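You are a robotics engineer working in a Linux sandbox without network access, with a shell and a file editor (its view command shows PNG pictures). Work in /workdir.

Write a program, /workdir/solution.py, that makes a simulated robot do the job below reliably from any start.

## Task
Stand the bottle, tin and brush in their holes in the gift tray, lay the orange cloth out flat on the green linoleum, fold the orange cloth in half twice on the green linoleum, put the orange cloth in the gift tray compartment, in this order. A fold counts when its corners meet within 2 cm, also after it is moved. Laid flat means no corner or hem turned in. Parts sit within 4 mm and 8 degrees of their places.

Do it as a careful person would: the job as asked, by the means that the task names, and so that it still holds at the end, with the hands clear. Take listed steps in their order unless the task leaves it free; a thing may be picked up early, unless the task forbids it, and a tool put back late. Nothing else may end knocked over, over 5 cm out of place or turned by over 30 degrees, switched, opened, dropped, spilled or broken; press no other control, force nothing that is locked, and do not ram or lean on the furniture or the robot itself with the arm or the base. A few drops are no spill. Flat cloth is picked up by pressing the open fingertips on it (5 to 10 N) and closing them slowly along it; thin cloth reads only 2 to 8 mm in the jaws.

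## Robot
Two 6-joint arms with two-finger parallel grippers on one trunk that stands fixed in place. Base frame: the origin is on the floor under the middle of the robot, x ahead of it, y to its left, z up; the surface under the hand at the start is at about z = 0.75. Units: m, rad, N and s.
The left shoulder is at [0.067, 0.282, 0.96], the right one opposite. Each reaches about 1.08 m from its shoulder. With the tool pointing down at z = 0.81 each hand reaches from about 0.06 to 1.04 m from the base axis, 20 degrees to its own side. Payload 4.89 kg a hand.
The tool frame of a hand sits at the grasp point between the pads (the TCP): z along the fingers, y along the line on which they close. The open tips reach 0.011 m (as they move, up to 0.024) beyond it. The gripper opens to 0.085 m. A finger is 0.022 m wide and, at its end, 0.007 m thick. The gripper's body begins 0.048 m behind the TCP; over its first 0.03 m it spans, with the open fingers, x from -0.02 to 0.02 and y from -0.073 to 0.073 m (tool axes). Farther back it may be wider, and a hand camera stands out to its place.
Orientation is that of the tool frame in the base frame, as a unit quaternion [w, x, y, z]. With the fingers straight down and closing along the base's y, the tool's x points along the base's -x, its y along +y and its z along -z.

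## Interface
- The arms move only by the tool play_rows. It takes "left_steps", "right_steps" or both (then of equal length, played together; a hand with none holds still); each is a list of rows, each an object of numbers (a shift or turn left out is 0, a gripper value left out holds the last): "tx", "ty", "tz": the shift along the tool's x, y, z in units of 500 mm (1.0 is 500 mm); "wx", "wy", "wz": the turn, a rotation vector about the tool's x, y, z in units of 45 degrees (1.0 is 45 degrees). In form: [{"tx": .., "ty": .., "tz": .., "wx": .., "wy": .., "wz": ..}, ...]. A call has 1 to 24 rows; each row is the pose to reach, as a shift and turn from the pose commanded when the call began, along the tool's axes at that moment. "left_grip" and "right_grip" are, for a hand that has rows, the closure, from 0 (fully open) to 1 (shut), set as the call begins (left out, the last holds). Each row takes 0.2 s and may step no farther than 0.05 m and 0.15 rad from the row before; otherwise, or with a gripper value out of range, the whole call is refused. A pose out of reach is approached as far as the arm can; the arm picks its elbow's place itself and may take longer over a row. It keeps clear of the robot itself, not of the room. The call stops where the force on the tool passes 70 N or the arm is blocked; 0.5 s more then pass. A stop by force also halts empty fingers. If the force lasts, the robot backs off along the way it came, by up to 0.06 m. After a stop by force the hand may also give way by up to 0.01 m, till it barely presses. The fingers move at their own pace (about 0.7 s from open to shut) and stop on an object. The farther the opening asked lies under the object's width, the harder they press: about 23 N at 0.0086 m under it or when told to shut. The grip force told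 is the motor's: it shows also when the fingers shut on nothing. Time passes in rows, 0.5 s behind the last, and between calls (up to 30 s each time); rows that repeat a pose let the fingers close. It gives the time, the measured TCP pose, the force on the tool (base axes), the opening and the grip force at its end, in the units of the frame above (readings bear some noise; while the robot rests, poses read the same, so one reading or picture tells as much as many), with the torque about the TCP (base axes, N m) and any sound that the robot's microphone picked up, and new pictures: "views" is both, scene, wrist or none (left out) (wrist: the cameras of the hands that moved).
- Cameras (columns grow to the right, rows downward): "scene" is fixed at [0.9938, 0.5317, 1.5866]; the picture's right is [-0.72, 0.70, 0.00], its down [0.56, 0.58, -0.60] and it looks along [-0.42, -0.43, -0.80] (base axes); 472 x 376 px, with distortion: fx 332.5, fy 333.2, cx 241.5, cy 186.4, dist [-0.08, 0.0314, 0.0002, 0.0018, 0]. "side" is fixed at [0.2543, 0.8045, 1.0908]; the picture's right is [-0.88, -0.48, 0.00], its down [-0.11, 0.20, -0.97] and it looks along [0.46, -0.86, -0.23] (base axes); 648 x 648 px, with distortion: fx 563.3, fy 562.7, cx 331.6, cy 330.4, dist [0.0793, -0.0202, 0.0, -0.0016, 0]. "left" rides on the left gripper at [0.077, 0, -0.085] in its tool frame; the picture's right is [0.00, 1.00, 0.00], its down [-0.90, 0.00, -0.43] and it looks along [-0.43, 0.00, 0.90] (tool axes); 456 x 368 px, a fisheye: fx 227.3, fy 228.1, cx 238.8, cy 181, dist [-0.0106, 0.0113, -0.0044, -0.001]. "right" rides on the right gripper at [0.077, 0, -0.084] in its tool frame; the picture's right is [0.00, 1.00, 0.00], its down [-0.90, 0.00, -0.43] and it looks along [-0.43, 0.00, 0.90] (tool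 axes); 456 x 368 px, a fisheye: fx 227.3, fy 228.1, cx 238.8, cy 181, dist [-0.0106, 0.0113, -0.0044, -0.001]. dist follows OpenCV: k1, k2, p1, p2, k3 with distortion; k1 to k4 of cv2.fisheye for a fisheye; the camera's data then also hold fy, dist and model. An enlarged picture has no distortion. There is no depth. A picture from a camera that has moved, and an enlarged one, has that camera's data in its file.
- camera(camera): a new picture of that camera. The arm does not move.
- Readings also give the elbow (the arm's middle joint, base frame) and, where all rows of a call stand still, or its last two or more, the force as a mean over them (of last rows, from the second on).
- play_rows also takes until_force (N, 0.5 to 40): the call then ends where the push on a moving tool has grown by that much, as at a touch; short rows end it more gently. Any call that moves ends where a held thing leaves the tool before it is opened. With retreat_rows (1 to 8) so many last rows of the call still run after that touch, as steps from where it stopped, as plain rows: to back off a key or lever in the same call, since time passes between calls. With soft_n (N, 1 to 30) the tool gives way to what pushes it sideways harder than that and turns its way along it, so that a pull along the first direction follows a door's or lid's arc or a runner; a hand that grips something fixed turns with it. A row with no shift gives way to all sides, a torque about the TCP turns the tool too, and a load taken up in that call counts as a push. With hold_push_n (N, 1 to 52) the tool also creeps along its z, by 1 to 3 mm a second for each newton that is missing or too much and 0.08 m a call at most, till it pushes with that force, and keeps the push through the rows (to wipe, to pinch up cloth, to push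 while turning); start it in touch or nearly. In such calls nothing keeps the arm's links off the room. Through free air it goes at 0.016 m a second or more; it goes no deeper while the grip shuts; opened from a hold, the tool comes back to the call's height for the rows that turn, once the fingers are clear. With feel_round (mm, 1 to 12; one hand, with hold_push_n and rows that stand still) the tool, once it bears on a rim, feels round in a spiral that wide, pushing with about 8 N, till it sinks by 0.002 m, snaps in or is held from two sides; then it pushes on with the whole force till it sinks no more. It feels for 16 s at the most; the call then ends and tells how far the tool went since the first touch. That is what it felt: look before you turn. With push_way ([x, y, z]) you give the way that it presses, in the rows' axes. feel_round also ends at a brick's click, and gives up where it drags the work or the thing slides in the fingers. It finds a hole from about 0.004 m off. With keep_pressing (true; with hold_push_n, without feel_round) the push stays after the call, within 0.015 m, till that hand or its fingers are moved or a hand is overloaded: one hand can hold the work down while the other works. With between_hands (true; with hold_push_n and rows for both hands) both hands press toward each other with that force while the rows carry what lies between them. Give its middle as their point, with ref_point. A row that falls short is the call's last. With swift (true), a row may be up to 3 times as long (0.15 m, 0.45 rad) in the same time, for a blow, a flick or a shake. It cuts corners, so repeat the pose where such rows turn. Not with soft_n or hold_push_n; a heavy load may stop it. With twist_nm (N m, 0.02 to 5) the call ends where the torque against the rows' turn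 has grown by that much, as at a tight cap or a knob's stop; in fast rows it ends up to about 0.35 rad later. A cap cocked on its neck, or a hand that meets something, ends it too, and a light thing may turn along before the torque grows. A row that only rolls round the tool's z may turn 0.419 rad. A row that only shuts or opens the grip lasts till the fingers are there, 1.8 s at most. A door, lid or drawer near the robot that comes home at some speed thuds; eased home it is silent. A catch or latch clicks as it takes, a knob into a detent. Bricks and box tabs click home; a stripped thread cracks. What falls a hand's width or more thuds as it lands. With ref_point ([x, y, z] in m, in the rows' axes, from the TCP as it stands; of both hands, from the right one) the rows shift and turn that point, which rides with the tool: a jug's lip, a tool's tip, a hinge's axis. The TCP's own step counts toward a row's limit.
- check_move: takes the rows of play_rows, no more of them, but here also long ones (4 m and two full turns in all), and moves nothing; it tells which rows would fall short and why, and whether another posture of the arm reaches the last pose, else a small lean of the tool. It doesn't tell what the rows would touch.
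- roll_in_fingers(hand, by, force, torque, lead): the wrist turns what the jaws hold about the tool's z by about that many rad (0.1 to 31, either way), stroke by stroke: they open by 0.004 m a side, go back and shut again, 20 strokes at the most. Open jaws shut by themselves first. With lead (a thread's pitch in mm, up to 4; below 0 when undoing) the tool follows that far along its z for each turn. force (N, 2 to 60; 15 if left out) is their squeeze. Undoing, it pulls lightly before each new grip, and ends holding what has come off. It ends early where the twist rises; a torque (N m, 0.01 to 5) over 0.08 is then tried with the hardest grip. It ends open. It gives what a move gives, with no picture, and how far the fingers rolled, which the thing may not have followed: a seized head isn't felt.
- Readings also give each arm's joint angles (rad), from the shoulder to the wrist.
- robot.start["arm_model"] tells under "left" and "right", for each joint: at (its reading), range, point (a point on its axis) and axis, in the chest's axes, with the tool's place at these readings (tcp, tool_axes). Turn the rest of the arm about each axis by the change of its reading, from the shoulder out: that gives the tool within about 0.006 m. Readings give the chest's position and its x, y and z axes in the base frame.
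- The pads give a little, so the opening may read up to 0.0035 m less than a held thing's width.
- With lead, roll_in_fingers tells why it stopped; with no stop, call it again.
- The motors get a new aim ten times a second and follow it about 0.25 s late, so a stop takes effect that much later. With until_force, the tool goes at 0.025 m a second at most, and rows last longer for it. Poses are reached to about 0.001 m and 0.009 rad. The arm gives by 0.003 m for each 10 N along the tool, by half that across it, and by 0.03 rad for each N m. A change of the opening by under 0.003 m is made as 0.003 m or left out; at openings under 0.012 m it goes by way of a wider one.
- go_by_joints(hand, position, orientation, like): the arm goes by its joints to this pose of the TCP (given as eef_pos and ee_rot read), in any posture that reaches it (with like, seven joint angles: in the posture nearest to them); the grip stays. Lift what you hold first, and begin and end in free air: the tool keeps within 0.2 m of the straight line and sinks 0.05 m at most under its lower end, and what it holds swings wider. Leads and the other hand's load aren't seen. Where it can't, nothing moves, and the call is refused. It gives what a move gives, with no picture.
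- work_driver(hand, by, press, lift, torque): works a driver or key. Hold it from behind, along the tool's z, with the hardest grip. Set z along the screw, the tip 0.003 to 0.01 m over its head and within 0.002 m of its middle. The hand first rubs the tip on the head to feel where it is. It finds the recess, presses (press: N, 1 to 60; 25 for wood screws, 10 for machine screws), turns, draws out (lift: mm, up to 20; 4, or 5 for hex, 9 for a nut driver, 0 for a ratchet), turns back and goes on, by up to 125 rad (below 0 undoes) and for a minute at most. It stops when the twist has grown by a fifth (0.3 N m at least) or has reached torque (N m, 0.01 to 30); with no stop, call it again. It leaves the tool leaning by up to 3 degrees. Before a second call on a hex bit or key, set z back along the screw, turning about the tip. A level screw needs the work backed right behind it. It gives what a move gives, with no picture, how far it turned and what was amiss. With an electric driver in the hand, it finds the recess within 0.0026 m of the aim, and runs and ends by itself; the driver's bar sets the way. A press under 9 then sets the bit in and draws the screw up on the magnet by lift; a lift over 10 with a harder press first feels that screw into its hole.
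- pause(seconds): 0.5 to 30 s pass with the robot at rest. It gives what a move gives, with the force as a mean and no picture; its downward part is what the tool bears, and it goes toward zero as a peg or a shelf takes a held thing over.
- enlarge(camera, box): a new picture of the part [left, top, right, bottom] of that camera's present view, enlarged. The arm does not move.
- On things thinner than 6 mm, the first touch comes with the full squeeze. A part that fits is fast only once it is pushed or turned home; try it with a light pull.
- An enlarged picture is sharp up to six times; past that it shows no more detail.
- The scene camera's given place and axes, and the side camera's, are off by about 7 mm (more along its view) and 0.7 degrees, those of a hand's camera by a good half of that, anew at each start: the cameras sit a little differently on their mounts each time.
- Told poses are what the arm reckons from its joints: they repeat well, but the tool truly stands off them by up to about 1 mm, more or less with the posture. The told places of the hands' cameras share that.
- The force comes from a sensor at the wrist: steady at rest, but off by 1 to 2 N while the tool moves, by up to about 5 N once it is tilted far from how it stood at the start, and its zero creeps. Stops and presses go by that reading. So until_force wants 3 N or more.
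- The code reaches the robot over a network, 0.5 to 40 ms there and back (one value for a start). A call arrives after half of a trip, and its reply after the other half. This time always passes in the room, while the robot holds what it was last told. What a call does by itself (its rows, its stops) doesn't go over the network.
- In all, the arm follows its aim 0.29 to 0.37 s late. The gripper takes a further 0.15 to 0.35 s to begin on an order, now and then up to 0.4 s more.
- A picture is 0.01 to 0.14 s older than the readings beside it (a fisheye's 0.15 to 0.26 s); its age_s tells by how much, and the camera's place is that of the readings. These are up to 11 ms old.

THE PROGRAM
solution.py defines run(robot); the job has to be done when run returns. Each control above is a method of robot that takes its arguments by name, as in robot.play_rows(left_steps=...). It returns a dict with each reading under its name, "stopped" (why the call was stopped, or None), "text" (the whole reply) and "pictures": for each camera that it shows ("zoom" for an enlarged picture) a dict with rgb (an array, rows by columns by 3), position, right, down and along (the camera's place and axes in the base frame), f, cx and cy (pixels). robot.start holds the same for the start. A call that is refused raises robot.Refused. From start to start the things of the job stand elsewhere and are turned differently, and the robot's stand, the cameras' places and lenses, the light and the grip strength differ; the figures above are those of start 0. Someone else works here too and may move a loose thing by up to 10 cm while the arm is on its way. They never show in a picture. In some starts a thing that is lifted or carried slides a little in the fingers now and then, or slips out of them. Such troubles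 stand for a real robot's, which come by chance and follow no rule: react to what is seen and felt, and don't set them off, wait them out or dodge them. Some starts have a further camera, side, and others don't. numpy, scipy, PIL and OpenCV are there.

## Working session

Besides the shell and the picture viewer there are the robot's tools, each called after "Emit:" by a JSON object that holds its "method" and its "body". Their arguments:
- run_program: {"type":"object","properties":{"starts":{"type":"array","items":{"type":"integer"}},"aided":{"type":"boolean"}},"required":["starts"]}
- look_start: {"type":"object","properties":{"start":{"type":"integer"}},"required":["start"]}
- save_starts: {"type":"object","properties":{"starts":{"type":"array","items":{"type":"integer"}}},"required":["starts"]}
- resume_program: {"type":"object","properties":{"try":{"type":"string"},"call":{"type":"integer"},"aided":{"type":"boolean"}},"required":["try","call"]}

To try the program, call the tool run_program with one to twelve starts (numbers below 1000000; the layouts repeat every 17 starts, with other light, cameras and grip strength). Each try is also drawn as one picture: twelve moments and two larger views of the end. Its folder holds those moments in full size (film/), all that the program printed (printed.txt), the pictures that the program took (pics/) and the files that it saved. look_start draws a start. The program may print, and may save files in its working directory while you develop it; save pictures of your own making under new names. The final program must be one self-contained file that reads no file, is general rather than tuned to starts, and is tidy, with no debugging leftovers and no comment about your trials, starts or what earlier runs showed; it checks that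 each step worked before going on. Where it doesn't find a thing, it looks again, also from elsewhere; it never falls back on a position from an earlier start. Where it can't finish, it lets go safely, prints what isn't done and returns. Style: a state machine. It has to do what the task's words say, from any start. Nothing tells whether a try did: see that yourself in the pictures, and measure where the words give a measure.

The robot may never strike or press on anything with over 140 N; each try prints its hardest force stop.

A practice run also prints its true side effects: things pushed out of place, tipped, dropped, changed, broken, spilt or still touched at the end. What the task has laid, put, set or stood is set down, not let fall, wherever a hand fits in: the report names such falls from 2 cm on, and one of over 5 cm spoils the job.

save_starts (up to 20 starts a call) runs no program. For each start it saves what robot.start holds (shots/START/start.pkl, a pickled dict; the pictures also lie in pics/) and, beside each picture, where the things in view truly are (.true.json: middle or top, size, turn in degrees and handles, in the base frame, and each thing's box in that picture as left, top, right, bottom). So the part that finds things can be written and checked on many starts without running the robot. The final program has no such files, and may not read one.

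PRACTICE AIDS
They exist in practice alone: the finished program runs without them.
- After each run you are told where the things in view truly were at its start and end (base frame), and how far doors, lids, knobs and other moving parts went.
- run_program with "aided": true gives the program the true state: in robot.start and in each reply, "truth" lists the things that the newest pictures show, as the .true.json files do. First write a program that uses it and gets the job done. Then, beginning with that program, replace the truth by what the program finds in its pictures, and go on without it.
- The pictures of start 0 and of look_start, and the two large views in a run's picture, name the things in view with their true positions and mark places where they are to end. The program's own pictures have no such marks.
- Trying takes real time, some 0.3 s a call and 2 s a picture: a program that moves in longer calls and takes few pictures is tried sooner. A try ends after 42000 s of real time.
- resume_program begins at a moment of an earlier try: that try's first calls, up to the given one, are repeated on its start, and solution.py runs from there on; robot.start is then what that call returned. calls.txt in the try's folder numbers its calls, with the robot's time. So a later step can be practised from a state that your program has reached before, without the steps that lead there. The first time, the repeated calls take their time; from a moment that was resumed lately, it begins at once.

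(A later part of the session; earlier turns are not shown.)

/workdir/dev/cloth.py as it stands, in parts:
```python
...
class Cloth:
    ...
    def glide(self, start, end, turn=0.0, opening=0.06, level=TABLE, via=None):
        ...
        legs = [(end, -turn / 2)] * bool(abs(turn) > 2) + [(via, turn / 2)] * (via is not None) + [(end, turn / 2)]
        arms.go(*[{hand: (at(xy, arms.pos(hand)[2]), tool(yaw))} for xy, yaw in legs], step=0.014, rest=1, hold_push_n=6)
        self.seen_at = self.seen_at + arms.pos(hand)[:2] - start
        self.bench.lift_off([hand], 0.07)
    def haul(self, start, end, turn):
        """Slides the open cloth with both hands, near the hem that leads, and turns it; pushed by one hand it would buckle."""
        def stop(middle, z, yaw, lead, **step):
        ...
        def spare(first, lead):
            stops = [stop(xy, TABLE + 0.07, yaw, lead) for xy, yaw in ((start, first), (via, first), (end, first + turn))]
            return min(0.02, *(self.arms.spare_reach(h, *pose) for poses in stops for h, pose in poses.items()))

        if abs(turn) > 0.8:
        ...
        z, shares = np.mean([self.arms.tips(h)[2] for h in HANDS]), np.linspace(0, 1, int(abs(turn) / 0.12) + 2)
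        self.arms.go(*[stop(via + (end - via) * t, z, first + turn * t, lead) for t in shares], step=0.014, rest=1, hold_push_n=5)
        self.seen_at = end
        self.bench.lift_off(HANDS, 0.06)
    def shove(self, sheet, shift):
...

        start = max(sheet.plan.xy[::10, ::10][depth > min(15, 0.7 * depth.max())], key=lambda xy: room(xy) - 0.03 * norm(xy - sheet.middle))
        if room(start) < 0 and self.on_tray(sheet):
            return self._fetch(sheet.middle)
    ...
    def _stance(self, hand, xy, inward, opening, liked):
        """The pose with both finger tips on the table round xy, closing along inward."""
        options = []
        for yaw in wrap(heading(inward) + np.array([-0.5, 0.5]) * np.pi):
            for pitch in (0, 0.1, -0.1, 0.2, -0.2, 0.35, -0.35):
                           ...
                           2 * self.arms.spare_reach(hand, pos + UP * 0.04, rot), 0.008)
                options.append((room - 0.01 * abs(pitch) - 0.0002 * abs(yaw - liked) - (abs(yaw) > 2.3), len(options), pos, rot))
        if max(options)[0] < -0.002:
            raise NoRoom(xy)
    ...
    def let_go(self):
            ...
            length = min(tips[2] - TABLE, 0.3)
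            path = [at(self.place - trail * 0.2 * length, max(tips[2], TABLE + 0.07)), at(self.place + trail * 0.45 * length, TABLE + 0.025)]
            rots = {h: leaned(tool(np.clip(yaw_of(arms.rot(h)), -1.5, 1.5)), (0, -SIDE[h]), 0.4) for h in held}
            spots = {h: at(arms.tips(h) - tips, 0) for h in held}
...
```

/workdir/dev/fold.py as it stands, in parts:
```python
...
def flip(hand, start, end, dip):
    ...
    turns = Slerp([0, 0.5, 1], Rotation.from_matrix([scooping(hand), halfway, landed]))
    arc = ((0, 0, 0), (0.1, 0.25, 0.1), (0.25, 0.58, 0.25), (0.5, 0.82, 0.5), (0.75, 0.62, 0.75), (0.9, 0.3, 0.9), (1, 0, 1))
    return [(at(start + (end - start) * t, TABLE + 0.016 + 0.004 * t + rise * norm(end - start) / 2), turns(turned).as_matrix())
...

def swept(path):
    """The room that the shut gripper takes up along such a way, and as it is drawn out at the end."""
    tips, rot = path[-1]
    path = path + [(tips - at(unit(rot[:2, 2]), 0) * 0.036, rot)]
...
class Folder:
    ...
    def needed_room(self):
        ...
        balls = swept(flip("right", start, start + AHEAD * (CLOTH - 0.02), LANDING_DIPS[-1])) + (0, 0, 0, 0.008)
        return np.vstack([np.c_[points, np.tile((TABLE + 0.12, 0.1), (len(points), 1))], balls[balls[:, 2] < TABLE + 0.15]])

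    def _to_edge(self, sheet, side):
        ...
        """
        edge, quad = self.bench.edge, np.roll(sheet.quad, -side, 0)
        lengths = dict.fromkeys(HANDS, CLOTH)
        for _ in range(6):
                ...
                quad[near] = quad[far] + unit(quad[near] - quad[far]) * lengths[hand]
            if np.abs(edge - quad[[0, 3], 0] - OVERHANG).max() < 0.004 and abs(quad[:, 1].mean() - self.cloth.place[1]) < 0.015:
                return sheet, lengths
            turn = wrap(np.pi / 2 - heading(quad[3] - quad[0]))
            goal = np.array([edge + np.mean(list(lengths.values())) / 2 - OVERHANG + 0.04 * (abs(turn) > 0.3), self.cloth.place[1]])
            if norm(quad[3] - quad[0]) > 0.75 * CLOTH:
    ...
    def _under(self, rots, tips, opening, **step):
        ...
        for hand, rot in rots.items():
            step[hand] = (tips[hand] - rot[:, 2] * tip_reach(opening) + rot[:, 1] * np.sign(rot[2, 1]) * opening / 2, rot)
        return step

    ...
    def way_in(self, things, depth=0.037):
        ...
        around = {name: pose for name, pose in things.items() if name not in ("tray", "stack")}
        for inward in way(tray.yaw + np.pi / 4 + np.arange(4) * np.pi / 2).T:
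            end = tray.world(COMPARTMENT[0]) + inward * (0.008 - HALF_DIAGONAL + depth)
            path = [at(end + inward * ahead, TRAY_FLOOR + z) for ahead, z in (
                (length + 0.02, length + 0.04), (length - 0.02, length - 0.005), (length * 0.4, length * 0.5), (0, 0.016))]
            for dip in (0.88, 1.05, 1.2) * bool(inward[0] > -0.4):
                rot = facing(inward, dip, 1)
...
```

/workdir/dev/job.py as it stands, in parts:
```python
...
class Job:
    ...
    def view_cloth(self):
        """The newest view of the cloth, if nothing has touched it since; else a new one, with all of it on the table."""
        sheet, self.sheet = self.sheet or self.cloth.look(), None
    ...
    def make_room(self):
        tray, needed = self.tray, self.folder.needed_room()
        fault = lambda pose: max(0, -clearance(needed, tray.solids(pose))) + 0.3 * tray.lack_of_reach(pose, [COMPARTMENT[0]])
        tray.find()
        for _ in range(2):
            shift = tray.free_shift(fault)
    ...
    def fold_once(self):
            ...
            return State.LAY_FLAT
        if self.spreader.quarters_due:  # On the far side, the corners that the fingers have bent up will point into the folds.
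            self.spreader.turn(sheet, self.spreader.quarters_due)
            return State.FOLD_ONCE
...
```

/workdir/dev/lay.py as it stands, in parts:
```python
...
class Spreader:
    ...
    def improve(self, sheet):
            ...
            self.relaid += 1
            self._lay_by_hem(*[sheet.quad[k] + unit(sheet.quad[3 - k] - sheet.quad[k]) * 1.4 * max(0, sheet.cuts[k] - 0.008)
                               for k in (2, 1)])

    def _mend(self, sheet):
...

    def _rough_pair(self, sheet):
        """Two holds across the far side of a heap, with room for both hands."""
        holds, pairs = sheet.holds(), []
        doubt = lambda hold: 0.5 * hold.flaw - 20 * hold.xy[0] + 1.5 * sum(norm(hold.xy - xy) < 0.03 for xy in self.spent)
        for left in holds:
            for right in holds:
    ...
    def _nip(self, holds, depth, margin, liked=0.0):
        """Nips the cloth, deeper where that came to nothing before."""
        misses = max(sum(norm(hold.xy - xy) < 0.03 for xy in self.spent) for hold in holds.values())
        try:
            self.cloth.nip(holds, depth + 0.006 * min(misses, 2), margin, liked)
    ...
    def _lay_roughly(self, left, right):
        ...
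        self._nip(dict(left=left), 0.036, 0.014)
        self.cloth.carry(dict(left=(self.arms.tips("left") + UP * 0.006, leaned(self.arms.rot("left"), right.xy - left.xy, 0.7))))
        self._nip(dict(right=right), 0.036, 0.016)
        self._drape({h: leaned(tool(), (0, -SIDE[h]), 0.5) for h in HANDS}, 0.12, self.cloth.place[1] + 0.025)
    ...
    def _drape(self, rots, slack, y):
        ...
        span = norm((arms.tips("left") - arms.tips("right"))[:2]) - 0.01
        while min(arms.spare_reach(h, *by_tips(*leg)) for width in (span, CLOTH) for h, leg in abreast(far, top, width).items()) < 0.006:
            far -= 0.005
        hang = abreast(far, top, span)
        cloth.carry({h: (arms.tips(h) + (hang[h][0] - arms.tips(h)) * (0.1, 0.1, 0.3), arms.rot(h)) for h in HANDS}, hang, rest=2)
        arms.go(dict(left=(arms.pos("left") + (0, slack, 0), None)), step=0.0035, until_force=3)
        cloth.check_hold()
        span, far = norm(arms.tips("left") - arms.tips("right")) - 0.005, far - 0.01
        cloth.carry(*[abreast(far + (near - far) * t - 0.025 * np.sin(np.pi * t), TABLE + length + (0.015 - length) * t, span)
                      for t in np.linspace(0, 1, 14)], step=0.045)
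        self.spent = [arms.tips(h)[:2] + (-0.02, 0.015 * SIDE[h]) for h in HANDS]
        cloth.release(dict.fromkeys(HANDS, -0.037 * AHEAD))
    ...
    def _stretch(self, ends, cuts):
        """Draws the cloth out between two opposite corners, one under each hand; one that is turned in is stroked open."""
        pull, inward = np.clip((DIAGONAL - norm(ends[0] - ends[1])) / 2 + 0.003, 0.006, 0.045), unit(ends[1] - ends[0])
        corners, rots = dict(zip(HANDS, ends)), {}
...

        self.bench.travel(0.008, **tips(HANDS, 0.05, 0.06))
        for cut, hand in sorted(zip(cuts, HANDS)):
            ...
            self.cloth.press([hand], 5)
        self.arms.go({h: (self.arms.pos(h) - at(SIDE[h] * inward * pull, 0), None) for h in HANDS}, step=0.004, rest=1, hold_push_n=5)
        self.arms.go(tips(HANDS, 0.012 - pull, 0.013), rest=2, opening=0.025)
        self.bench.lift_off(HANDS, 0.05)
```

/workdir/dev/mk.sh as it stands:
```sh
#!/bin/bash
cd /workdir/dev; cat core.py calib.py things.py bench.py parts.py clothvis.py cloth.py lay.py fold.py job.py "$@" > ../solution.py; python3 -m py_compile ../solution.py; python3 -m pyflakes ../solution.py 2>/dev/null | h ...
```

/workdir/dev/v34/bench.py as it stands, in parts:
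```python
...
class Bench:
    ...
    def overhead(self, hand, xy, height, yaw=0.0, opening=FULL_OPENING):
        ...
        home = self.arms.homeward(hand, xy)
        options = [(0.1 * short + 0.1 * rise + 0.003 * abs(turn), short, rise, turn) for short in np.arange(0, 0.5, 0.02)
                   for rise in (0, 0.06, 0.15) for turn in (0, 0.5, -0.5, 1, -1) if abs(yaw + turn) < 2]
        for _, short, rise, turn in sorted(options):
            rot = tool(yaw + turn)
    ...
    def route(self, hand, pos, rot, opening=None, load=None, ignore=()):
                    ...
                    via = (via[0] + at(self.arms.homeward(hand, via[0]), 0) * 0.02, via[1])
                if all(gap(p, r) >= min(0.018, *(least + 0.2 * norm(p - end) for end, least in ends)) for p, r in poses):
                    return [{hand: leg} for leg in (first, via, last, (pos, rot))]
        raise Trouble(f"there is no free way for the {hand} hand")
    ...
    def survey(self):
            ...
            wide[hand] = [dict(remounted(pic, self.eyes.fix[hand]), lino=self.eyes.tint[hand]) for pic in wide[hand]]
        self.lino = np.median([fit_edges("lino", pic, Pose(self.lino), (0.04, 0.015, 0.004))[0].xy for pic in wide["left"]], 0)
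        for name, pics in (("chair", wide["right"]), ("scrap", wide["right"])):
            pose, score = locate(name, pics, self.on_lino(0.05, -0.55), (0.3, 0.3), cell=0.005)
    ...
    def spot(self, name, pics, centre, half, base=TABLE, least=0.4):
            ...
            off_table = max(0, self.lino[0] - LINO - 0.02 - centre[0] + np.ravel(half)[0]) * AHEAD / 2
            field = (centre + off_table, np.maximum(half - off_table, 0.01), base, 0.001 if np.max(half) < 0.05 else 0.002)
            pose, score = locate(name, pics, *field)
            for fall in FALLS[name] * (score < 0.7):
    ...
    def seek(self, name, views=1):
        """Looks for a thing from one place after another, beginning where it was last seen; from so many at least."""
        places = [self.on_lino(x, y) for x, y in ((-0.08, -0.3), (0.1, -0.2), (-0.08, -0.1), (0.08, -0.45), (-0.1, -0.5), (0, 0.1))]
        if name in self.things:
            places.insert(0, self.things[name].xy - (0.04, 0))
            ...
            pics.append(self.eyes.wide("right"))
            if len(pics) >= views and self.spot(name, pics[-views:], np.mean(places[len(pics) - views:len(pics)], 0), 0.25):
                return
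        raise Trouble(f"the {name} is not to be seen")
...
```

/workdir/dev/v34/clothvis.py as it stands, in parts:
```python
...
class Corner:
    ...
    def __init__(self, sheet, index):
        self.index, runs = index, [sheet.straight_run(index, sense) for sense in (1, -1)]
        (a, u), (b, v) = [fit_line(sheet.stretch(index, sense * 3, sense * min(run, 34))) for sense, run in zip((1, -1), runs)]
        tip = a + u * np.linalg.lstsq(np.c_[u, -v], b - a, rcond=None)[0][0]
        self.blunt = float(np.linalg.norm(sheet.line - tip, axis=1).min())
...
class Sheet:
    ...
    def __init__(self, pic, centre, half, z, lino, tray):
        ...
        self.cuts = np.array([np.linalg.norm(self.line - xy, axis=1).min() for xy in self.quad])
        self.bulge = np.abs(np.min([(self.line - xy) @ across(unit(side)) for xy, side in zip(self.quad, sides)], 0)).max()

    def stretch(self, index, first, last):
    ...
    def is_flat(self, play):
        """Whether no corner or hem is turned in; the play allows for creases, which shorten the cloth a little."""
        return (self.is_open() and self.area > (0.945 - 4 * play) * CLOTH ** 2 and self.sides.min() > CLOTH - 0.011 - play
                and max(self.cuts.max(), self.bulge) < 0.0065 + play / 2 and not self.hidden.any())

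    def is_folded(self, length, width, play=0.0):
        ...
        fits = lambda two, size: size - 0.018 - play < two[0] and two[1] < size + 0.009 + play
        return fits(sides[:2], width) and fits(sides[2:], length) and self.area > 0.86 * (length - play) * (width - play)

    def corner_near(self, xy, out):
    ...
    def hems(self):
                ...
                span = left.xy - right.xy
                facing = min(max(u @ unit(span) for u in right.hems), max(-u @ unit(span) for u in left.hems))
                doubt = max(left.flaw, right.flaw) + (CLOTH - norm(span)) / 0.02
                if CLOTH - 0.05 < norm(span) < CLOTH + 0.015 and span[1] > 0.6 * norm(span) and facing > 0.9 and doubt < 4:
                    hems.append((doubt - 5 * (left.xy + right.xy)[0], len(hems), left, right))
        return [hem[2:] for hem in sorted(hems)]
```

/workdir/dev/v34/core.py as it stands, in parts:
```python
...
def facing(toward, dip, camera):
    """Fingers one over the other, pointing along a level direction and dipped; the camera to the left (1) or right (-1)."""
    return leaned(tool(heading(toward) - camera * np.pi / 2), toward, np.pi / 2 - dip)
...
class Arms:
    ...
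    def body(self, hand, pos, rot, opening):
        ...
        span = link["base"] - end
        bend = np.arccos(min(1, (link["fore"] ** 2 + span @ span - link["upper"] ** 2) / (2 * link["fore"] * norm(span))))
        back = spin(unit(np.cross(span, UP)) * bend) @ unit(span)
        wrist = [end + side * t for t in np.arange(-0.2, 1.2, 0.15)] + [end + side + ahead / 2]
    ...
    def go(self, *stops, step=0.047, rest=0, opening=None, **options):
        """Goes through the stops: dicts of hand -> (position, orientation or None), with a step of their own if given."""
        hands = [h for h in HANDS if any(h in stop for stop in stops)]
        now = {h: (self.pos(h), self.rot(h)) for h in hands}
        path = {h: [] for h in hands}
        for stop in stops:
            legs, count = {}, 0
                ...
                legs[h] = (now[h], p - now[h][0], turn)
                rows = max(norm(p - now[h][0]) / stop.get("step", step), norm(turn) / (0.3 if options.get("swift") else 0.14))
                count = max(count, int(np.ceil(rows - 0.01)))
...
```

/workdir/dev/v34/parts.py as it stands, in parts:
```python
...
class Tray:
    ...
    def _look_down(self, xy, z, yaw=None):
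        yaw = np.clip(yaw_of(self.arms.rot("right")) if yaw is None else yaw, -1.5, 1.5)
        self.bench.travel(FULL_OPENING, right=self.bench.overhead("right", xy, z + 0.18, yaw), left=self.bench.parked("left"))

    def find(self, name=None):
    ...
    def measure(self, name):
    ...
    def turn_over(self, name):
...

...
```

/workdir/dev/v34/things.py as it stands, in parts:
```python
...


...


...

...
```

```bash
cd /workdir/dev; export PYTHONPATH=$PYTHONPATH:/workdir/dev:/workdir; mkdir -p v35; cp core.py calib.py things.py bench.py parts.py clothvis.py cloth.py lay.py fold.py job.py v35/
cat > e39.py <<'EOF'
from ed1 import sub
sub('core.py','''pointing along a level direction and dipped; the camera to the left (1) or right (-1)."""''','''pointing along a level way and dipped; the camera to the left (1) or right (-1)."""''')
sub('core.py','''        bend = np.arccos(min(1, (link["fore"] ** 2 + span @ span - link["upper"] ** 2) / (2 * link["fore"] * norm(span))))
''','''        upper, fore = link["upper"], link["fore"]
        bend = np.arccos(min(1, (fore ** 2 + span @ span - upper ** 2) / (2 * fore * norm(span))))
''')
sub('core.py','''(position, orientation or None), with a step of their own if given."""''','''(position, orientation or None), perhaps with their own step."""''')
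sub('core.py','''        path = {h: [] for h in hands}
''','''        path, swing = {h: [] for h in hands}, 0.3 if options.get("swift") else 0.14
''')
sub('core.py','''norm(turn) / (0.3 if options.get("swift") else 0.14))''','''norm(turn) / swing)''')
sub('things.py','''(-1, -0.002), 0.65), (0.089, "black",''','''(-1, -0.002), 0.65),
               (0.089, "black",''')
sub('things.py','''(-1, 0), 0.6), (0.04, "lid", (0.006''','''(-1, 0), 0.6),
                  (0.04, "lid", (0.006''')
sub('things.py','''(-1, 0), 0.35), (0.04, "metal",''','''(-1, 0), 0.35),
                  (0.04, "metal",''')
sub('things.py','''"chair": range(0, 360, 10), "upturned tin": [0], "upturned brush": range(0, 180, 10),
''','''"chair": range(0, 360, 10),
         "upturned tin": [0], "upturned brush": range(0, 180, 10),
''')
sub('things.py','''    return np.maximum(alike, likeness(pic, "glare") * (pic["rgb"][..., 1] > 215)) if colour in ("lid", "seat") else alike
''','''    if colour in ("lid", "seat"):
        return np.maximum(alike, likeness(pic, "glare") * (pic["rgb"][..., 1] > 215))
    return alike
''')
sub('things.py','''min(20, 0.5 * kind.sum()))) for kind in (lengthwise''','''min(20, 0.5 * kind.sum())))
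                     for kind in (lengthwise''')
sub('things.py','''    return poses + [Pose(Pose(pose.world(COMPARTMENT[0]), pose.yaw + turn).world(np.negative(COMPARTMENT[0])), pose.yaw + turn)
                    for pose in poses for turn in (np.pi / 2, np.pi, -np.pi / 2)]
''','''    middles = [Pose(pose.world(COMPARTMENT[0]), pose.yaw + k * np.pi / 2) for pose in poses for k in (1, 2, -1)]
    return poses + [Pose(middle.world(np.negative(COMPARTMENT[0])), middle.yaw) for middle in middles]
''')
sub('bench.py','''short, rise, turn) for short in np.arange(0, 0.5, 0.02)
                   for rise in (0, 0.06, 0.15) for turn''','''short, rise, turn)
                   for short in np.arange(0, 0.5, 0.02) for rise in (0, 0.06, 0.15)
                   for turn''')
sub('bench.py','''for end, least in ends)) for p, r in poses):''','''for end, least in ends))
                       for p, r in poses):''')
sub('bench.py','''        self.lino = np.median([fit_edges("lino", pic, Pose(self.lino), (0.04, 0.015, 0.004))[0].xy for pic in wide["left"]], 0)
''','''        fits = [fit_edges("lino", pic, Pose(self.lino), (0.04, 0.015, 0.004))[0] for pic in wide["left"]]
        self.lino = np.median([pose.xy for pose in fits], 0)
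''')
sub('bench.py','''            field = (centre + off_table, np.maximum(half - off_table, 0.01), base, 0.001 if np.max(half) < 0.05 else 0.002)
''','''            cell = 0.001 if np.max(half) < 0.05 else 0.002
            field = (centre + off_table, np.maximum(half - off_table, 0.01), base, cell)
''')
sub('bench.py','''(0.08, -0.45), (-0.1, -0.5), (0, 0.1))]''','''(0.08, -0.45),
                                                  (-0.1, -0.5), (0, 0.1))]''')
sub('bench.py','''            if len(pics) >= views and self.spot(name, pics[-views:], np.mean(places[len(pics) - views:len(pics)], 0), 0.25):
''','''            middle = np.mean(places[:len(pics)][-views:], 0)
            if len(pics) >= views and self.spot(name, pics[-views:], middle, 0.25):
''')
sub('parts.py','''        self.bench.travel(FULL_OPENING, right=self.bench.overhead("right", xy, z + 0.18, yaw), left=self.bench.parked("left"))
''','''        over = self.bench.overhead("right", xy, z + 0.18, yaw)
        self.bench.travel(FULL_OPENING, right=over, left=self.bench.parked("left"))
''')
sub('parts.py','''            self._look_down(guess.xy, guess.base + top, None if guess.fall or guess.base != TABLE else self._plan(name)[1])
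''','''            yaw = None if guess.fall or guess.base != TABLE else self._plan(name)[1]
            self._look_down(guess.xy, guess.base + top, yaw)
''')
sub('parts.py','''                options.append((room - 0.01 * abs(abs(pitch) - 0.8) - 0.001 * abs(yaw) - (abs(yaw) > 2.3), pitch, yaw, pos))
''','''                worth = room - 0.01 * abs(abs(pitch) - 0.8) - 0.001 * abs(yaw) - (abs(yaw) > 2.3)
                options.append((worth, pitch, yaw, pos))
''')
sub('parts.py','''                if 0.05 * length > best[0] or clearance(balls, things) < need or balls[:, 0].min() < self.bench.lino[0] - LINO:
                    break
                best = min(best, (fault(Pose(tray.xy + shift, tray.yaw)) + 0.05 * length, shift), key=lambda option: option[0])
''','''                near_edge = balls[:, 0].min() < self.bench.lino[0] - LINO
                if 0.05 * length > best[0] or near_edge or clearance(balls, things) < need:
                    break
                cost = fault(Pose(tray.xy + shift, tray.yaw)) + 0.05 * length
                if cost < best[0]:
                    best = (cost, shift)
''')
sub('parts.py','''        options = []
        for point, normal in zip(points, normals):''','''        options, fixed = [], self.bench.others("tray", *self.filled)
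        for point, normal in zip(points, normals):''')
sub('parts.py','''pos + at(shift, 0), rot, opening, self.bench.others("tray", *self.filled)))''','''pos + at(shift, 0), rot, opening, fixed))''')
sub('clothvis.py','''sense * min(run, 34))) for sense, run in zip((1, -1), runs)]''','''sense * min(run, 34)))
                          for sense, run in zip((1, -1), runs)]''')
sub('clothvis.py','''        self.bulge = np.abs(np.min([(self.line - xy) @ across(unit(side)) for xy, side in zip(self.quad, sides)], 0)).max()
''','''        depths = [(self.line - xy) @ across(unit(side)) for xy, side in zip(self.quad, sides)]
        self.bulge = np.abs(np.min(depths, 0)).max()
''')
sub('clothvis.py','''        return (self.is_open() and self.area > (0.945 - 4 * play) * CLOTH ** 2 and self.sides.min() > CLOTH - 0.011 - play
                and max(self.cuts.max(), self.bulge) < 0.0065 + play / 2 and not self.hidden.any())
''','''        whole = self.area > (0.945 - 4 * play) * CLOTH ** 2 and self.sides.min() > CLOTH - 0.011 - play
        straight = max(self.cuts.max(), self.bulge) < 0.0065 + play / 2
        return self.is_open() and whole and straight and not self.hidden.any()
''')
sub('clothvis.py','''        return fits(sides[:2], width) and fits(sides[2:], length) and self.area > 0.86 * (length - play) * (width - play)
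''','''        whole = self.area > 0.86 * (length - play) * (width - play)
        return whole and fits(sides[:2], width) and fits(sides[2:], length)
''')
sub('clothvis.py','''                if CLOTH - 0.05 < norm(span) < CLOTH + 0.015 and span[1] > 0.6 * norm(span) and facing > 0.9 and doubt < 4:
''','''                abreast = CLOTH - 0.05 < norm(span) < CLOTH + 0.015 and span[1] > 0.6 * norm(span)
                if abreast and in_line > 0.9 and doubt < 4:
''')
sub('clothvis.py','''                facing = min(max(u @ unit(span)''','''                in_line = min(max(u @ unit(span)''')
sub('cloth.py','''        arms.go(*[{hand: (at(xy, arms.pos(hand)[2]), tool(yaw))} for xy, yaw in legs], step=0.014, rest=1, hold_push_n=6)
''','''        stops = [{hand: (at(xy, arms.pos(hand)[2]), tool(yaw))} for xy, yaw in legs]
        arms.go(*stops, step=0.014, rest=1, hold_push_n=6)
''')
sub('cloth.py','''"""Slides the open cloth with both hands, near the hem that leads, and turns it; pushed by one hand it would buckle."""''','''"""Slides and turns the open cloth with both hands near the hem that leads; pushed by one, it would buckle."""''')
sub('cloth.py','''            stops = [stop(xy, TABLE + 0.07, yaw, lead) for xy, yaw in ((start, first), (via, first), (end, first + turn))]
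            return min(0.02, *(self.arms.spare_reach(h, *pose) for poses in stops for h, pose in poses.items()))
''','''            legs = ((start, first), (via, first), (end, first + turn))
            return min(0.02, *(self.arms.spare_reach(h, *pose) for xy, yaw in legs
                               for h, pose in stop(xy, TABLE + 0.07, yaw, lead).items()))
''')
sub('cloth.py','''        self.arms.go(*[stop(via + (end - via) * t, z, first + turn * t, lead) for t in shares], step=0.014, rest=1, hold_push_n=5)
''','''        stops = [stop(via + (end - via) * t, z, first + turn * t, lead) for t in shares]
        self.arms.go(*stops, step=0.014, rest=1, hold_push_n=5)
''')
sub('cloth.py','''        start = max(sheet.plan.xy[::10, ::10][depth > min(15, 0.7 * depth.max())], key=lambda xy: room(xy) - 0.03 * norm(xy - sheet.middle))
''','''        inner = sheet.plan.xy[::10, ::10][depth > min(15, 0.7 * depth.max())]
        start = max(inner, key=lambda xy: room(xy) - 0.03 * norm(xy - sheet.middle))
''')
sub('cloth.py','''                options.append((room - 0.01 * abs(pitch) - 0.0002 * abs(yaw - liked) - (abs(yaw) > 2.3), len(options), pos, rot))
''','''                worth = room - 0.01 * abs(pitch) - 0.0002 * abs(yaw - liked) - (abs(yaw) > 2.3)
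                options.append((worth, len(options), pos, rot))
''')
sub('cloth.py','''max(tips[2], TABLE + 0.07)), at(self.place + trail''','''max(tips[2], TABLE + 0.07)),
                    at(self.place + trail''')
sub('lay.py','''            self._lay_by_hem(*[sheet.quad[k] + unit(sheet.quad[3 - k] - sheet.quad[k]) * 1.4 * max(0, sheet.cuts[k] - 0.008)
                               for k in (2, 1)])
''','''            quad, lost = sheet.quad, 1.4 * np.maximum(0, sheet.cuts - 0.008)
            self._lay_by_hem(*[quad[k] + unit(quad[3 - k] - quad[k]) * lost[k] for k in (2, 1)])
''')
sub('lay.py','''1.5 * sum(norm(hold.xy - xy) < 0.03 for xy in self.spent)
''','''1.5 * self._misses(hold)
''')
sub('lay.py','''        misses = max(sum(norm(hold.xy - xy) < 0.03 for xy in self.spent) for hold in holds.values())
''','''        misses = max(map(self._misses, holds.values()))
''')
sub('lay.py','''    def _rough_pair(self, sheet):''','''    def _misses(self, hold):
        return sum(norm(hold.xy - xy) < 0.03 for xy in self.spent)

    def _rough_pair(self, sheet):''')
sub('lay.py','''        self.cloth.carry(dict(left=(self.arms.tips("left") + UP * 0.006, leaned(self.arms.rot("left"), right.xy - left.xy, 0.7))))
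''','''        aside = leaned(self.arms.rot("left"), right.xy - left.xy, 0.7)
        self.cloth.carry(dict(left=(self.arms.tips("left") + UP * 0.006, aside)))
''')
sub('lay.py','''        while min(arms.spare_reach(h, *by_tips(*leg)) for width in (span, CLOTH) for h, leg in abreast(far, top, width).items()) < 0.006:
''','''        while any(arms.spare_reach(h, *by_tips(*leg)) < 0.006
                  for width in (span, CLOTH) for h, leg in abreast(far, top, width).items()):
''')
sub('lay.py','''        cloth.carry({h: (arms.tips(h) + (hang[h][0] - arms.tips(h)) * (0.1, 0.1, 0.3), arms.rot(h)) for h in HANDS}, hang, rest=2)
''','''        rise = {h: (arms.tips(h) + (hang[h][0] - arms.tips(h)) * (0.1, 0.1, 0.3), arms.rot(h)) for h in HANDS}
        cloth.carry(rise, hang, rest=2)
''')
sub('lay.py','''        cloth.carry(*[abreast(far + (near - far) * t - 0.025 * np.sin(np.pi * t), TABLE + length + (0.015 - length) * t, span)
                      for t in np.linspace(0, 1, 14)], step=0.045)
''','''        slope = [(far + (near - far) * t - 0.025 * np.sin(np.pi * t), TABLE + length + (0.015 - length) * t)
                 for t in np.linspace(0, 1, 14)]
        cloth.carry(*[abreast(x, z, span) for x, z in slope], step=0.045)
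''')
sub('lay.py','''one under each hand; one that is turned in is stroked open."""''','''one under each hand, stroking a turned-in one open."""''')
s=open('lay.py').read()
a=s.index('        pull, inward = np.clip('); b=s.index('        self.bench.travel(0.008')
s=s[:a]+'''        arms, corners, rots = self.arms, dict(zip(HANDS, ends)), {}
        pull, inward = np.clip((DIAGONAL - norm(ends[0] - ends[1])) / 2 + 0.003, 0.006, 0.045), unit(ends[1] - ends[0])
        spot = lambda hand, depth, z: at(corners[hand] + SIDE[hand] * inward * depth, TABLE + z)
        for hand in HANDS:
            choices = [tool(wrap(heading(inward) - np.pi / 2, np.pi), pitch) for pitch in (0, 0.1, 0.2, 0.3, 0.4)]
            farthest = spot(hand, 0.012 - pull, 0.06)
            rots[hand] = max(choices, key=lambda rot: min(0.008, arms.spare_reach(hand, *by_tips(farthest, rot))))

        def tips(hands, depth, z, **step):
            return dict({h: by_tips(spot(h, depth, z + 0.011 * abs(rots[h][2, 0])), rots[h]) for h in hands}, **step)

'''+s[b:]
open('lay.py','w').write(s)
sub('lay.py','''        self.arms.go({h: (self.arms.pos(h) - at(SIDE[h] * inward * pull, 0), None) for h in HANDS}, step=0.004, rest=1, hold_push_n=5)
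        self.arms.go(tips(''','''        apart = {h: (arms.pos(h) - at(SIDE[h] * inward * pull, 0), None) for h in HANDS}
        arms.go(apart, step=0.004, rest=1, hold_push_n=5)
        arms.go(tips(''')
s=open('fold.py').read()
a=s.index('    arc = ((0, 0, 0)'); b=s.index('\n\ndef swept')
s=s[:a]+'''    arc = ((0, 0), (0.1, 0.25), (0.25, 0.58), (0.5, 0.82), (0.75, 0.62), (0.9, 0.3), (1, 0))
    radius = norm(end - start) / 2
    return [(at(start + (end - start) * t, TABLE + 0.016 + 0.004 * t + rise * radius), turns(t).as_matrix())
            for t, rise in arc]
'''+s[b:]
open('fold.py','w').write(s)
sub('fold.py','''        return np.vstack([np.c_[points, np.tile((TABLE + 0.12, 0.1), (len(points), 1))], balls[balls[:, 2] < TABLE + 0.15]])
''','''        over_hems = np.c_[points, np.tile((TABLE + 0.12, 0.1), (len(points), 1))]
        return np.vstack([over_hems, balls[balls[:, 2] < TABLE + 0.15]])
''')
sub('fold.py','''        edge, quad = self.bench.edge, np.roll(sheet.quad, -side, 0)
''','''        edge, y, quad = self.bench.edge, self.cloth.place[1], np.roll(sheet.quad, -side, 0)
''')
sub('fold.py','''abs(quad[:, 1].mean() - self.cloth.place[1]) < 0.015''','''abs(quad[:, 1].mean() - y) < 0.015''')
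sub('fold.py','''+ 0.04 * (abs(turn) > 0.3), self.cloth.place[1]])''','''+ 0.04 * (abs(turn) > 0.3), y])''')
sub('fold.py','''            step[hand] = (tips[hand] - rot[:, 2] * tip_reach(opening) + rot[:, 1] * np.sign(rot[2, 1]) * opening / 2, rot)
''','''            upward = rot[:, 1] * np.sign(rot[2, 1])
            step[hand] = (tips[hand] - rot[:, 2] * tip_reach(opening) + upward * opening / 2, rot)
''')
sub('fold.py','''for ahead, z in (
                (length + 0.02, length + 0.04), (length - 0.02, length - 0.005), (length * 0.4, length * 0.5), (0, 0.016))]
''','''for ahead, z in slope]
''')
sub('fold.py','''        for inward in way(tray.yaw''','''        slope = ((length + 0.02, length + 0.04), (length - 0.02, length - 0.005), (length * 0.4, length * 0.5),
                 (0, 0.016))
        for inward in way(tray.yaw''')
sub('job.py','''if nothing has touched it since; else''','''if untouched since; else''')
sub('job.py','''        fault = lambda pose: max(0, -clearance(needed, tray.solids(pose))) + 0.3 * tray.lack_of_reach(pose, [COMPARTMENT[0]])
        tray.find()
''','''
        def fault(pose):
            return max(0, -clearance(needed, tray.solids(pose))) + 0.3 * tray.lack_of_reach(pose, [COMPARTMENT[0]])

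        tray.find()
''')
sub('job.py','''        if self.spreader.quarters_due:  # On the far side''','''        if self.spreader.quarters_due:
            # On the far side''')
EOF
python3 e39.py && ./mk.sh && awk 'length>120' ../solution.py | wc -l; wc ../solution.py; ./mk.sh spy.py var.py; (timeout 250 python3 dry.py > /tmp/dry_after.txt 2>&1 &  timeout 200 python3 t49.py > /tmp/t49_after.txt; timeout 200 python3 t52.py > /tmp/t52_after.txt; wait); for k in dry t49 t52; do diff /tmp/${k}_before.txt /tmp/${k}_after.txt | head -5 | cut -c1-200; wc -l /tmp/${k}_after.txt; done
```

```text
0
  2155  13347 110550 ../solution.py
26 /tmp/dry_after.txt
8 /tmp/t49_after.txt
6 /tmp/t52_after.txt
```

```bash
cd /workdir/dev; ./mk.sh; grep -c 'Spy\|pickle\|truth' ../solution.py; tail -4 ../solution.py; mkdir -p v36; cp core.py calib.py things.py bench.py parts.py clothvis.py cloth.py lay.py fold.py job.py ../solution.py v36/
```

```text
0


def run(robot):
    Job(robot).run()
```

Emit:
{"method": "run_program", "body": {"starts": [102,103,107,109,110,112,113]}}

```text
start 102: the program ran to its end; ended at 450 s after 273 calls; force stops 0; side effects: none; picture: runs/036_start102/film.png
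truly, at the start (base frame, m): oak gift tray middle [0.809, -0.081, 0.765], turned -56.0 degrees; oil bottle middle [0.768, -0.329, 0.794], turned 12.0 degrees; beeswax tin middle [0.582, -0.21, 0.765], turned -164.0 degrees; wax brush middle [0.636, -0.4, 0.77], turned -16.0 degrees; orange cloth middle [0.762, 0.362, 0.767], its own corners [[0.705, 0.289, 0.751], [0.757, 0.349, 0.751], [0.776, 0.478, 0.751], [0.785, 0.302, 0.76]], 21% lying open; green linoleum top [0.74, 0.12, 0.75], turned -90.0 degrees; gift tray compartment top [0.836, -0.062, 0.755], turned -56.0 degrees; walnut finial middle [0.72, -0.48, 0.993], turned -90.0 degrees; chair spindle middle [0.72, -0.51, 0.904], turned -90.0 degrees; crest rail middle [0.72, -0.54, 0.968], turned -90.0 degrees; chair spindle middle [0.72, -0.54, 0.904], turned -90.0 degrees; doll chair middle [0.67, -0.54, 0.871], turned -90.0 degrees; chair spindle middle [0.72, -0.57, 0.904], turned -90.0 degrees; walnut finial middle [0.72, -0.6, 0.993], turned -90.0 degrees
truly, at the end (base frame, m): oak gift tray middle [0.813, -0.082, 0.765], turned -55.0 degrees; oil bottle middle [0.69, -0.084, 0.802], turned 12.0 degrees; beeswax tin middle [0.726, -0.134, 0.783], turned 126.0 degrees; wax brush middle [0.769, -0.193, 0.782], turned 125.0 degrees; orange cloth middle [0.838, -0.071, 0.759], its own corners [[0.819, -0.159, 0.759], [0.828, -0.165, 0.758], [0.831, -0.165, 0.757], [0.823, -0.157, 0.767]], 28% lying open; green linoleum top [0.74, 0.12, 0.75], turned -90.0 degrees; gift tray compartment top [0.84, -0.063, 0.755], turned -55.0 degrees; walnut finial middle [0.72, -0.48, 0.993], turned -90.0 degrees; chair spindle middle [0.72, -0.51, 0.904], turned -90.0 degrees; crest rail middle [0.72, -0.54, 0.968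], turned -90.0 degrees; chair spindle middle [0.72, -0.54, 0.904], turned -90.0 degrees; doll chair middle [0.67, -0.54, 0.871], turned -90.0 degrees
Trouble with standing the parts in their holes: the tin has been moved.

start 103: the program ran to its end; ended at 427 s after 276 calls; force stops 0; side effects: none; picture: runs/036_start103/film.png
truly, at the start (base frame, m): oak gift tray middle [0.767, -0.159, 0.765], turned -3.0 degrees; oil bottle middle [0.589, -0.364, 0.794], turned -98.0 degrees; beeswax tin middle [0.754, -0.367, 0.765], turned 166.0 degrees; wax brush middle [0.61, -0.243, 0.77], turned -64.0 degrees; orange cloth middle [0.75, 0.291, 0.766], its own corners [[0.67, 0.237, 0.751], [0.732, 0.286, 0.751], [0.799, 0.399, 0.751], [0.763, 0.216, 0.776]], 22% lying open; green linoleum top [0.74, 0.02, 0.75], turned -90.0 degrees; gift tray compartment top [0.769, -0.126, 0.755], turned -3.0 degrees; walnut finial middle [0.72, -0.58, 0.993], turned -90.0 degrees; crest rail middle [0.72, -0.64, 0.968], turned -90.0 degrees; chair spindle middle [0.72, -0.61, 0.904], turned -90.0 degrees; chair spindle middle [0.72, -0.64, 0.904], turned -90.0 degrees; walnut finial middle [0.72, -0.7, 0.993], turned -90.0 degrees; chair spindle middle [0.72, -0.67, 0.904], turned -90.0 degrees; doll chair middle [0.67, -0.64, 0.871], turned -90.0 degrees; scrap tray middle [0.91, -0.47, 0.765], turned -90.0 degrees
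truly, at the end (base frame, m): oak gift tray middle [0.765, -0.157, 0.765], turned -4.0 degrees; oil bottle middle [0.688, -0.255, 0.802], turned -98.0 degrees; beeswax tin middle [0.75, -0.259, 0.783], turned 165.0 degrees; wax brush middle [0.822, -0.263, 0.782], turned -4.0 degrees; orange cloth middle [0.764, -0.122, 0.759], its own corners [[0.701, -0.052, 0.759], [0.703, -0.053, 0.758], [0.699, -0.053, 0.756], [0.701, -0.057, 0.762]], 26% lying open; green linoleum top [0.74, 0.02, 0.75], turned -90.0 degrees; gift tray compartment top [0.767, -0.124, 0.755], turned -4.0 degrees; walnut finial middle [0.72, -0.58, 0.993], turned -90.0 degrees; chair spindle middle [0.72, -0.61, 0.904], turned -90.0 degrees; crest rail middle [0.72, -0.64, 0.968], turned -90.0 degrees; chair spindle middle [0.72, -0.64, 0.904], turned -90.0 degrees; doll chair middle [0.67, -0.64, 0.871], turned -90.0 degrees

start 107: the program ran to its end; ended at 392 s after 256 calls; force stops 0; side effects: none; picture: runs/036_start107/film.png
truly, at the start (base frame, m): oak gift tray middle [0.792, -0.07, 0.765], turned 11.0 degrees; oil bottle middle [0.594, -0.118, 0.794], turned 136.0 degrees; beeswax tin middle [0.584, -0.269, 0.765], turned 3.0 degrees; wax brush middle [0.712, -0.302, 0.77], turned -20.0 degrees; orange cloth middle [0.79, 0.388, 0.766], its own corners [[0.717, 0.331, 0.751], [0.774, 0.371, 0.751], [0.842, 0.497, 0.751], [0.842, 0.312, 0.751]], 28% lying open; green linoleum top [0.74, 0.12, 0.75], turned -90.0 degrees; gift tray compartment top [0.786, -0.038, 0.755], turned 11.0 degrees; walnut finial middle [0.72, -0.48, 0.993], turned -90.0 degrees; chair spindle middle [0.72, -0.51, 0.904], turned -90.0 degrees; crest rail middle [0.72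, -0.54, 0.968], turned -90.0 degrees
truly, at the end (base frame, m): oak gift tray middle [0.788, -0.069, 0.765], turned 11.0 degrees; oil bottle middle [0.738, -0.182, 0.802], turned 140.0 degrees; beeswax tin middle [0.799, -0.17, 0.783], turned 4.0 degrees; wax brush middle [0.87, -0.156, 0.782], turned 11.0 degrees; orange cloth middle [0.777, -0.033, 0.759], its own corners [[0.707, 0.023, 0.759], [0.695, 0.015, 0.758], [0.697, 0.015, 0.757], [0.706, 0.018, 0.759]], 27% lying open; green linoleum top [0.74, 0.12, 0.75], turned -90.0 degrees; gift tray compartment top [0.781, -0.037, 0.755], turned 11.0 degrees; walnut finial middle [0.72, -0.48, 0.993], turned -90.0 degrees; chair spindle middle [0.72, -0.51, 0.904], turned -90.0 degrees; crest rail middle [0.72, -0.54, 0.968], turned -90.0 degrees; chair spindle middle [0.72, -0.54, 0.904], turned -90.0 degrees; doll chair middle [0.67, -0.54, 0.871], turned -90.0 degrees

start 109: the program ran to its end; ended at 1493 s after 914 calls; force stops 0; side effects: none; picture: runs/036_start109/film.png
truly, at the start (base frame, m): oak gift tray middle [0.848, -0.09, 0.765], turned -27.0 degrees; oil bottle middle [0.595, -0.316, 0.794], turned -176.0 degrees; beeswax tin middle [0.641, -0.081, 0.765], turned -88.0 degrees; wax brush middle [0.591, -0.161, 0.77], turned 24.0 degrees; orange cloth middle [0.714, 0.407, 0.765], its own corners [[0.634, 0.353, 0.751], [0.7, 0.383, 0.751], [0.766, 0.515, 0.751], [0.757, 0.328, 0.751]], 29% lying open; green linoleum top [0.74, 0.12, 0.75], turned -90.0 degrees; gift tray compartment top [0.863, -0.061, 0.755], turned -27.0 degrees; walnut finial middle [0.72, -0.48, 0.993], turned -90.0 degrees; chair spindle middle [0.72, -0.51, 0.904], turned -90.0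 degrees; crest rail middle [0.72, -0.54, 0.968], turned -90.0 degrees; chair spindle middle [0.72, -0.54, 0.904], turned -90.0 degrees; doll chair middle [0.67, -0.54, 0.871], turned -90.0 degrees
truly, at the end (base frame, m): oak gift tray middle [0.843, -0.098, 0.765], turned -25.0 degrees; oil bottle middle [0.736, -0.16, 0.802], turned -161.0 degrees; beeswax tin middle [0.792, -0.186, 0.783], turned -99.0 degrees; wax brush middle [0.857, -0.218, 0.782], turned -25.0 degrees; orange cloth middle [0.7, 0.117, 0.759], its own corners [[0.731, 0.061, 0.777], [0.695, 0.062, 0.778], [0.747, 0.056, 0.772], [0.74, 0.06, 0.771]], 18% lying open; green linoleum top [0.74, 0.12, 0.75], turned -90.0 degrees; gift tray compartment top [0.857, -0.069, 0.755], turned -25.0 degrees; walnut finial middle [0.72, -0.48, 0.993], turned -90.0 degrees; chair spindle middle [0.72, -0.51, 0.904], turned -90.0 degrees; crest rail middle [0.72, -0.54, 0.968], turned -90.0 degrees; chair spindle middle [0.72, -0.54, 0.904], turned -90.0 degrees; doll chair middle [0.67, -0.54, 0.871], turned -90.0 degrees
Trouble with putting the cloth in the compartment: the right hand fell short of its place.
Trouble with laying the cloth out flat: the cloth is not in the fingers.
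Trouble with putting the cloth in the compartment: the right hand fell short of its place.
Trouble with putting the cloth in the compartment: the right hand fell short of its place.
Not done: putting the cloth in the compartment, putting the tray back and checking it.

start 110: the program ran to its end; ended at 507 s after 324 calls; force stops 0; side effects: none; picture: runs/036_start110/film.png
truly, at the start (base frame, m): oak gift tray middle [0.888, -0.154, 0.765], turned -15.0 degrees; oil bottle middle [0.643, -0.45, 0.794], turned -145.0 degrees; beeswax tin middle [0.671, -0.2, 0.765], turned -76.0 degrees; wax brush middle [0.644, -0.341, 0.77], turned -110.0 degrees; orange cloth middle [0.776, 0.315, 0.77], its own corners [[0.716, 0.225, 0.751], [0.781, 0.307, 0.751], [0.761, 0.418, 0.751], [0.783, 0.26, 0.79]], 19% lying open; green linoleum top [0.74, 0.02, 0.75], turned -90.0 degrees; gift tray compartment top [0.897, -0.122, 0.755], turned -15.0 degrees; walnut finial middle [0.72, -0.58, 0.993], turned -90.0 degrees; chair spindle middle [0.72, -0.61, 0.904], turned -90.0 degrees; crest rail middle [0.72, -0.64, 0.968], turned -90.0 degrees; chair spindle middle [0.72, -0.64, 0.904], turned -90.0 degrees; scrap tray middle [0.91, -0.47, 0.765], turned -90.0 degrees; doll chair middle [0.67, -0.64, 0.871], turned -90.0 degrees; chair spindle middle [0.72, -0.67, 0.904], turned -90.0 degrees; walnut finial middle [0.72, -0.7, 0.993], turned -90.0 degrees
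truly, at the end (base frame, m): oak gift tray middle [0.89, -0.153, 0.765], turned -15.0 degrees; oil bottle middle [0.797, -0.233, 0.802], turned -146.0 degrees; beeswax tin middle [0.856, -0.248, 0.783], turned -114.0 degrees; wax brush middle [0.927, -0.269, 0.782], turned 165.0 degrees; orange cloth middle [0.885, -0.096, 0.76], its own corners [[0.839, -0.019, 0.766], [0.844, -0.017, 0.767], [0.842, -0.014, 0.764], [0.84, -0.016, 0.763]], 26% lying open; green linoleum top [0.74, 0.02, 0.75], turned -90.0 degrees; gift tray compartment top [0.899, -0.121, 0.755], turned -15.0 degrees; walnut finial middle [0.72, -0.58, 0.993], turned -90.0 degrees; chair spindle middle [0.72, -0.61, 0.904], turned -90.0 degrees; crest rail middle [0.72, -0.64, 0.968], turned -90.0 degrees; chair spindle middle [0.72, -0.64, 0.904], turned -90.0 degrees; doll chair middle [0.67, -0.64, 0.871], turned -90.0 degrees
Trouble with standing the parts in their holes: a move was stopped: stopped in row 6 (right hand): the held thing left the tool; the commanded pose is now the measured one.

start 112: the program ran to its end; ended at 577 s after 365 calls; force stops 0; side effects: none; picture: runs/036_start112/film.png
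truly, at the start (base frame, m): oak gift tray middle [0.928, -0.272, 0.765], turned 85.0 degrees; oil bottle middle [0.668, -0.3, 0.794], turned 21.0 degrees; beeswax tin middle [0.588, -0.235, 0.765], turned 117.0 degrees; wax brush middle [0.592, -0.416, 0.77], turned -65.0 degrees; orange cloth middle [0.718, 0.369, 0.764], its own corners [[0.65, 0.311, 0.751], [0.703, 0.354, 0.751], [0.764, 0.477, 0.751], [0.757, 0.299, 0.751]], 28% lying open; green linoleum top [0.74, 0.02, 0.75], turned -90.0 degrees; gift tray compartment top [0.895, -0.269, 0.755], turned 85.0 degrees; walnut finial middle [0.72, -0.58, 0.993], turned -90.0 degrees; chair spindle middle [0.72, -0.61, 0.904], turned -90.0 degrees; crest rail middle [0.72, -0.64, 0.968], turned -90.0 degrees
truly, at the end (base frame, m): oak gift tray middle [0.895, -0.249, 0.765], turned 80.0 degrees; oil bottle middle [0.983, -0.335, 0.802], turned 24.0 degrees; beeswax tin middle [0.992, -0.274, 0.783], turned 97.0 degrees; wax brush middle [1.004, -0.202, 0.782], turned 80.0 degrees; orange cloth middle [0.857, -0.249, 0.759], its own corners [[0.782, -0.304, 0.758], [0.785, -0.307, 0.758], [0.785, -0.309, 0.756], [0.788, -0.306, 0.76]], 26% lying open; green linoleum top [0.74, 0.02, 0.75], turned -90.0 degrees; gift tray compartment top [0.863, -0.243, 0.755], turned 80.0 degrees; walnut finial middle [0.72, -0.58, 0.993], turned -90.0 degrees; chair spindle middle [0.72, -0.61, 0.904], turned -90.0 degrees; crest rail middle [0.72, -0.64, 0.968], turned -90.0 degrees; chair spindle middle [0.72, -0.64, 0.904], turned -90.0 degrees; doll chair middle [0.67, -0.64, 0.871], turned -90.0 degrees
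Trouble with standing the parts in their holes: a move was stopped: stopped in row 13 (right hand): the held thing left the tool; the commanded pose is now the measured one.
Trouble with standing a fallen part up: the tin is not in the fingers.
Trouble with standing a fallen part up: the tin is not in the fingers.
Trouble with standing a fallen part up: the tin is not in the fingers.
Trouble with standing a fallen part up: the tin is not in the fingers.
Trouble with standing a fallen part up: the tin is not in the fingers.
Trouble with standing a fallen part up: the tin is not in the fingers.

start 113: the program ran to its end; ended at 445 s after 283 calls; force stops 0; side effects: none; picture: runs/036_start113/film.png
truly, at the start (base frame, m): oak gift tray middle [0.821, -0.21, 0.765], turned 11.0 degrees; oil bottle middle [0.614, -0.441, 0.794], turned -101.0 degrees; beeswax tin middle [0.581, -0.224, 0.765], turned -125.0 degrees; wax brush middle [0.648, -0.333, 0.77], turned 178.0 degrees; orange cloth middle [0.68, 0.31, 0.766], its own corners [[0.617, 0.234, 0.751], [0.677, 0.29, 0.751], [0.69, 0.426, 0.751], [0.699, 0.245, 0.752]], 21% lying open; green linoleum top [0.74, 0.02, 0.75], turned -90.0 degrees; gift tray compartment top [0.814, -0.177, 0.755], turned 11.0 degrees; walnut finial middle [0.72, -0.58, 0.993], turned -90.0 degrees; chair spindle middle [0.72, -0.61, 0.904], turned -90.0 degrees; crest rail middle [0.72, -0.64, 0.968], turned -90.0 degrees
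truly, at the end (base frame, m): oak gift tray middle [0.821, -0.212, 0.765], turned 10.0 degrees; oil bottle middle [0.77, -0.324, 0.802], turned -100.0 degrees; beeswax tin middle [0.83, -0.313, 0.783], turned -125.0 degrees; wax brush middle [0.903, -0.301, 0.782], turned -170.0 degrees; orange cloth middle [0.811, -0.175, 0.759], its own corners [[0.739, -0.122, 0.759], [0.729, -0.127, 0.759], [0.728, -0.13, 0.759], [0.739, -0.123, 0.761]], 27% lying open; green linoleum top [0.74, 0.02, 0.75], turned -90.0 degrees; gift tray compartment top [0.815, -0.179, 0.755], turned 10.0 degrees; walnut finial middle [0.72, -0.58, 0.993], turned -90.0 degrees; chair spindle middle [0.72, -0.61, 0.904], turned -90.0 degrees; crest rail middle [0.72, -0.64, 0.968], turned -90.0 degrees; chair spindle middle [0.72, -0.64, 0.904], turned -90.0 degrees; doll chair middle [0.67, -0.64, 0.871], turned -90.0 degrees
```

```bash
cd /workdir/runs/036_start109; ls | head; ls pics | wc -l; head -c 600 calls.txt; grep -n -i 'short\|reach\|block' calls.txt | cut -c1-300 | head -20; cat printed.txt
```

```text
calls.txt
film
film.png
pics
printed.txt
solution.py
286
1 0.1 s camera
2 0.1 s camera
3 0.2 s camera
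4 2.5 s play_rows
5 2.8 s camera
6 2.9 s enlarge
7 2.9 s camera
8 2.9 s enlarge
9 4.8 s play_rows
10 5.1 s camera
11 5.1 s enlarge
12 5.1 s camera
13 5.2 s enlarge
14 7.0 s play_rows
15 7.3 s camera
16 7.3 s enlarge
17 7.4 s camera
18 7.4 s enlarge
19 15.9 s play_rows
20 16.2 s enlarge
21 19.0 s play_rows
22 19.3 s camera
23 21.7 s play_rows
24 22.0 s enlarge
25 23.2 s play_rows
26 23.5 s camera
27 27.2 s play_rows
28 29.4 s play_rows
29 32.5 s play_rows
30 32.8 s camera
31 35.7 s play_rows
32 36.9 s play_rows
33 37.9 s play_rows
34 39.5 s play_rowsTrouble with putting the cloth in the compartment: the right hand fell short of its place.
Trouble with laying the cloth out flat: the cloth is not in the fingers.
Trouble with putting the cloth in the compartment: the right hand fell short of its place.
Trouble with putting the cloth in the compartment: the right hand fell short of its place.
Not done: putting the cloth in the compartment, putting the tray back and checking it.
```

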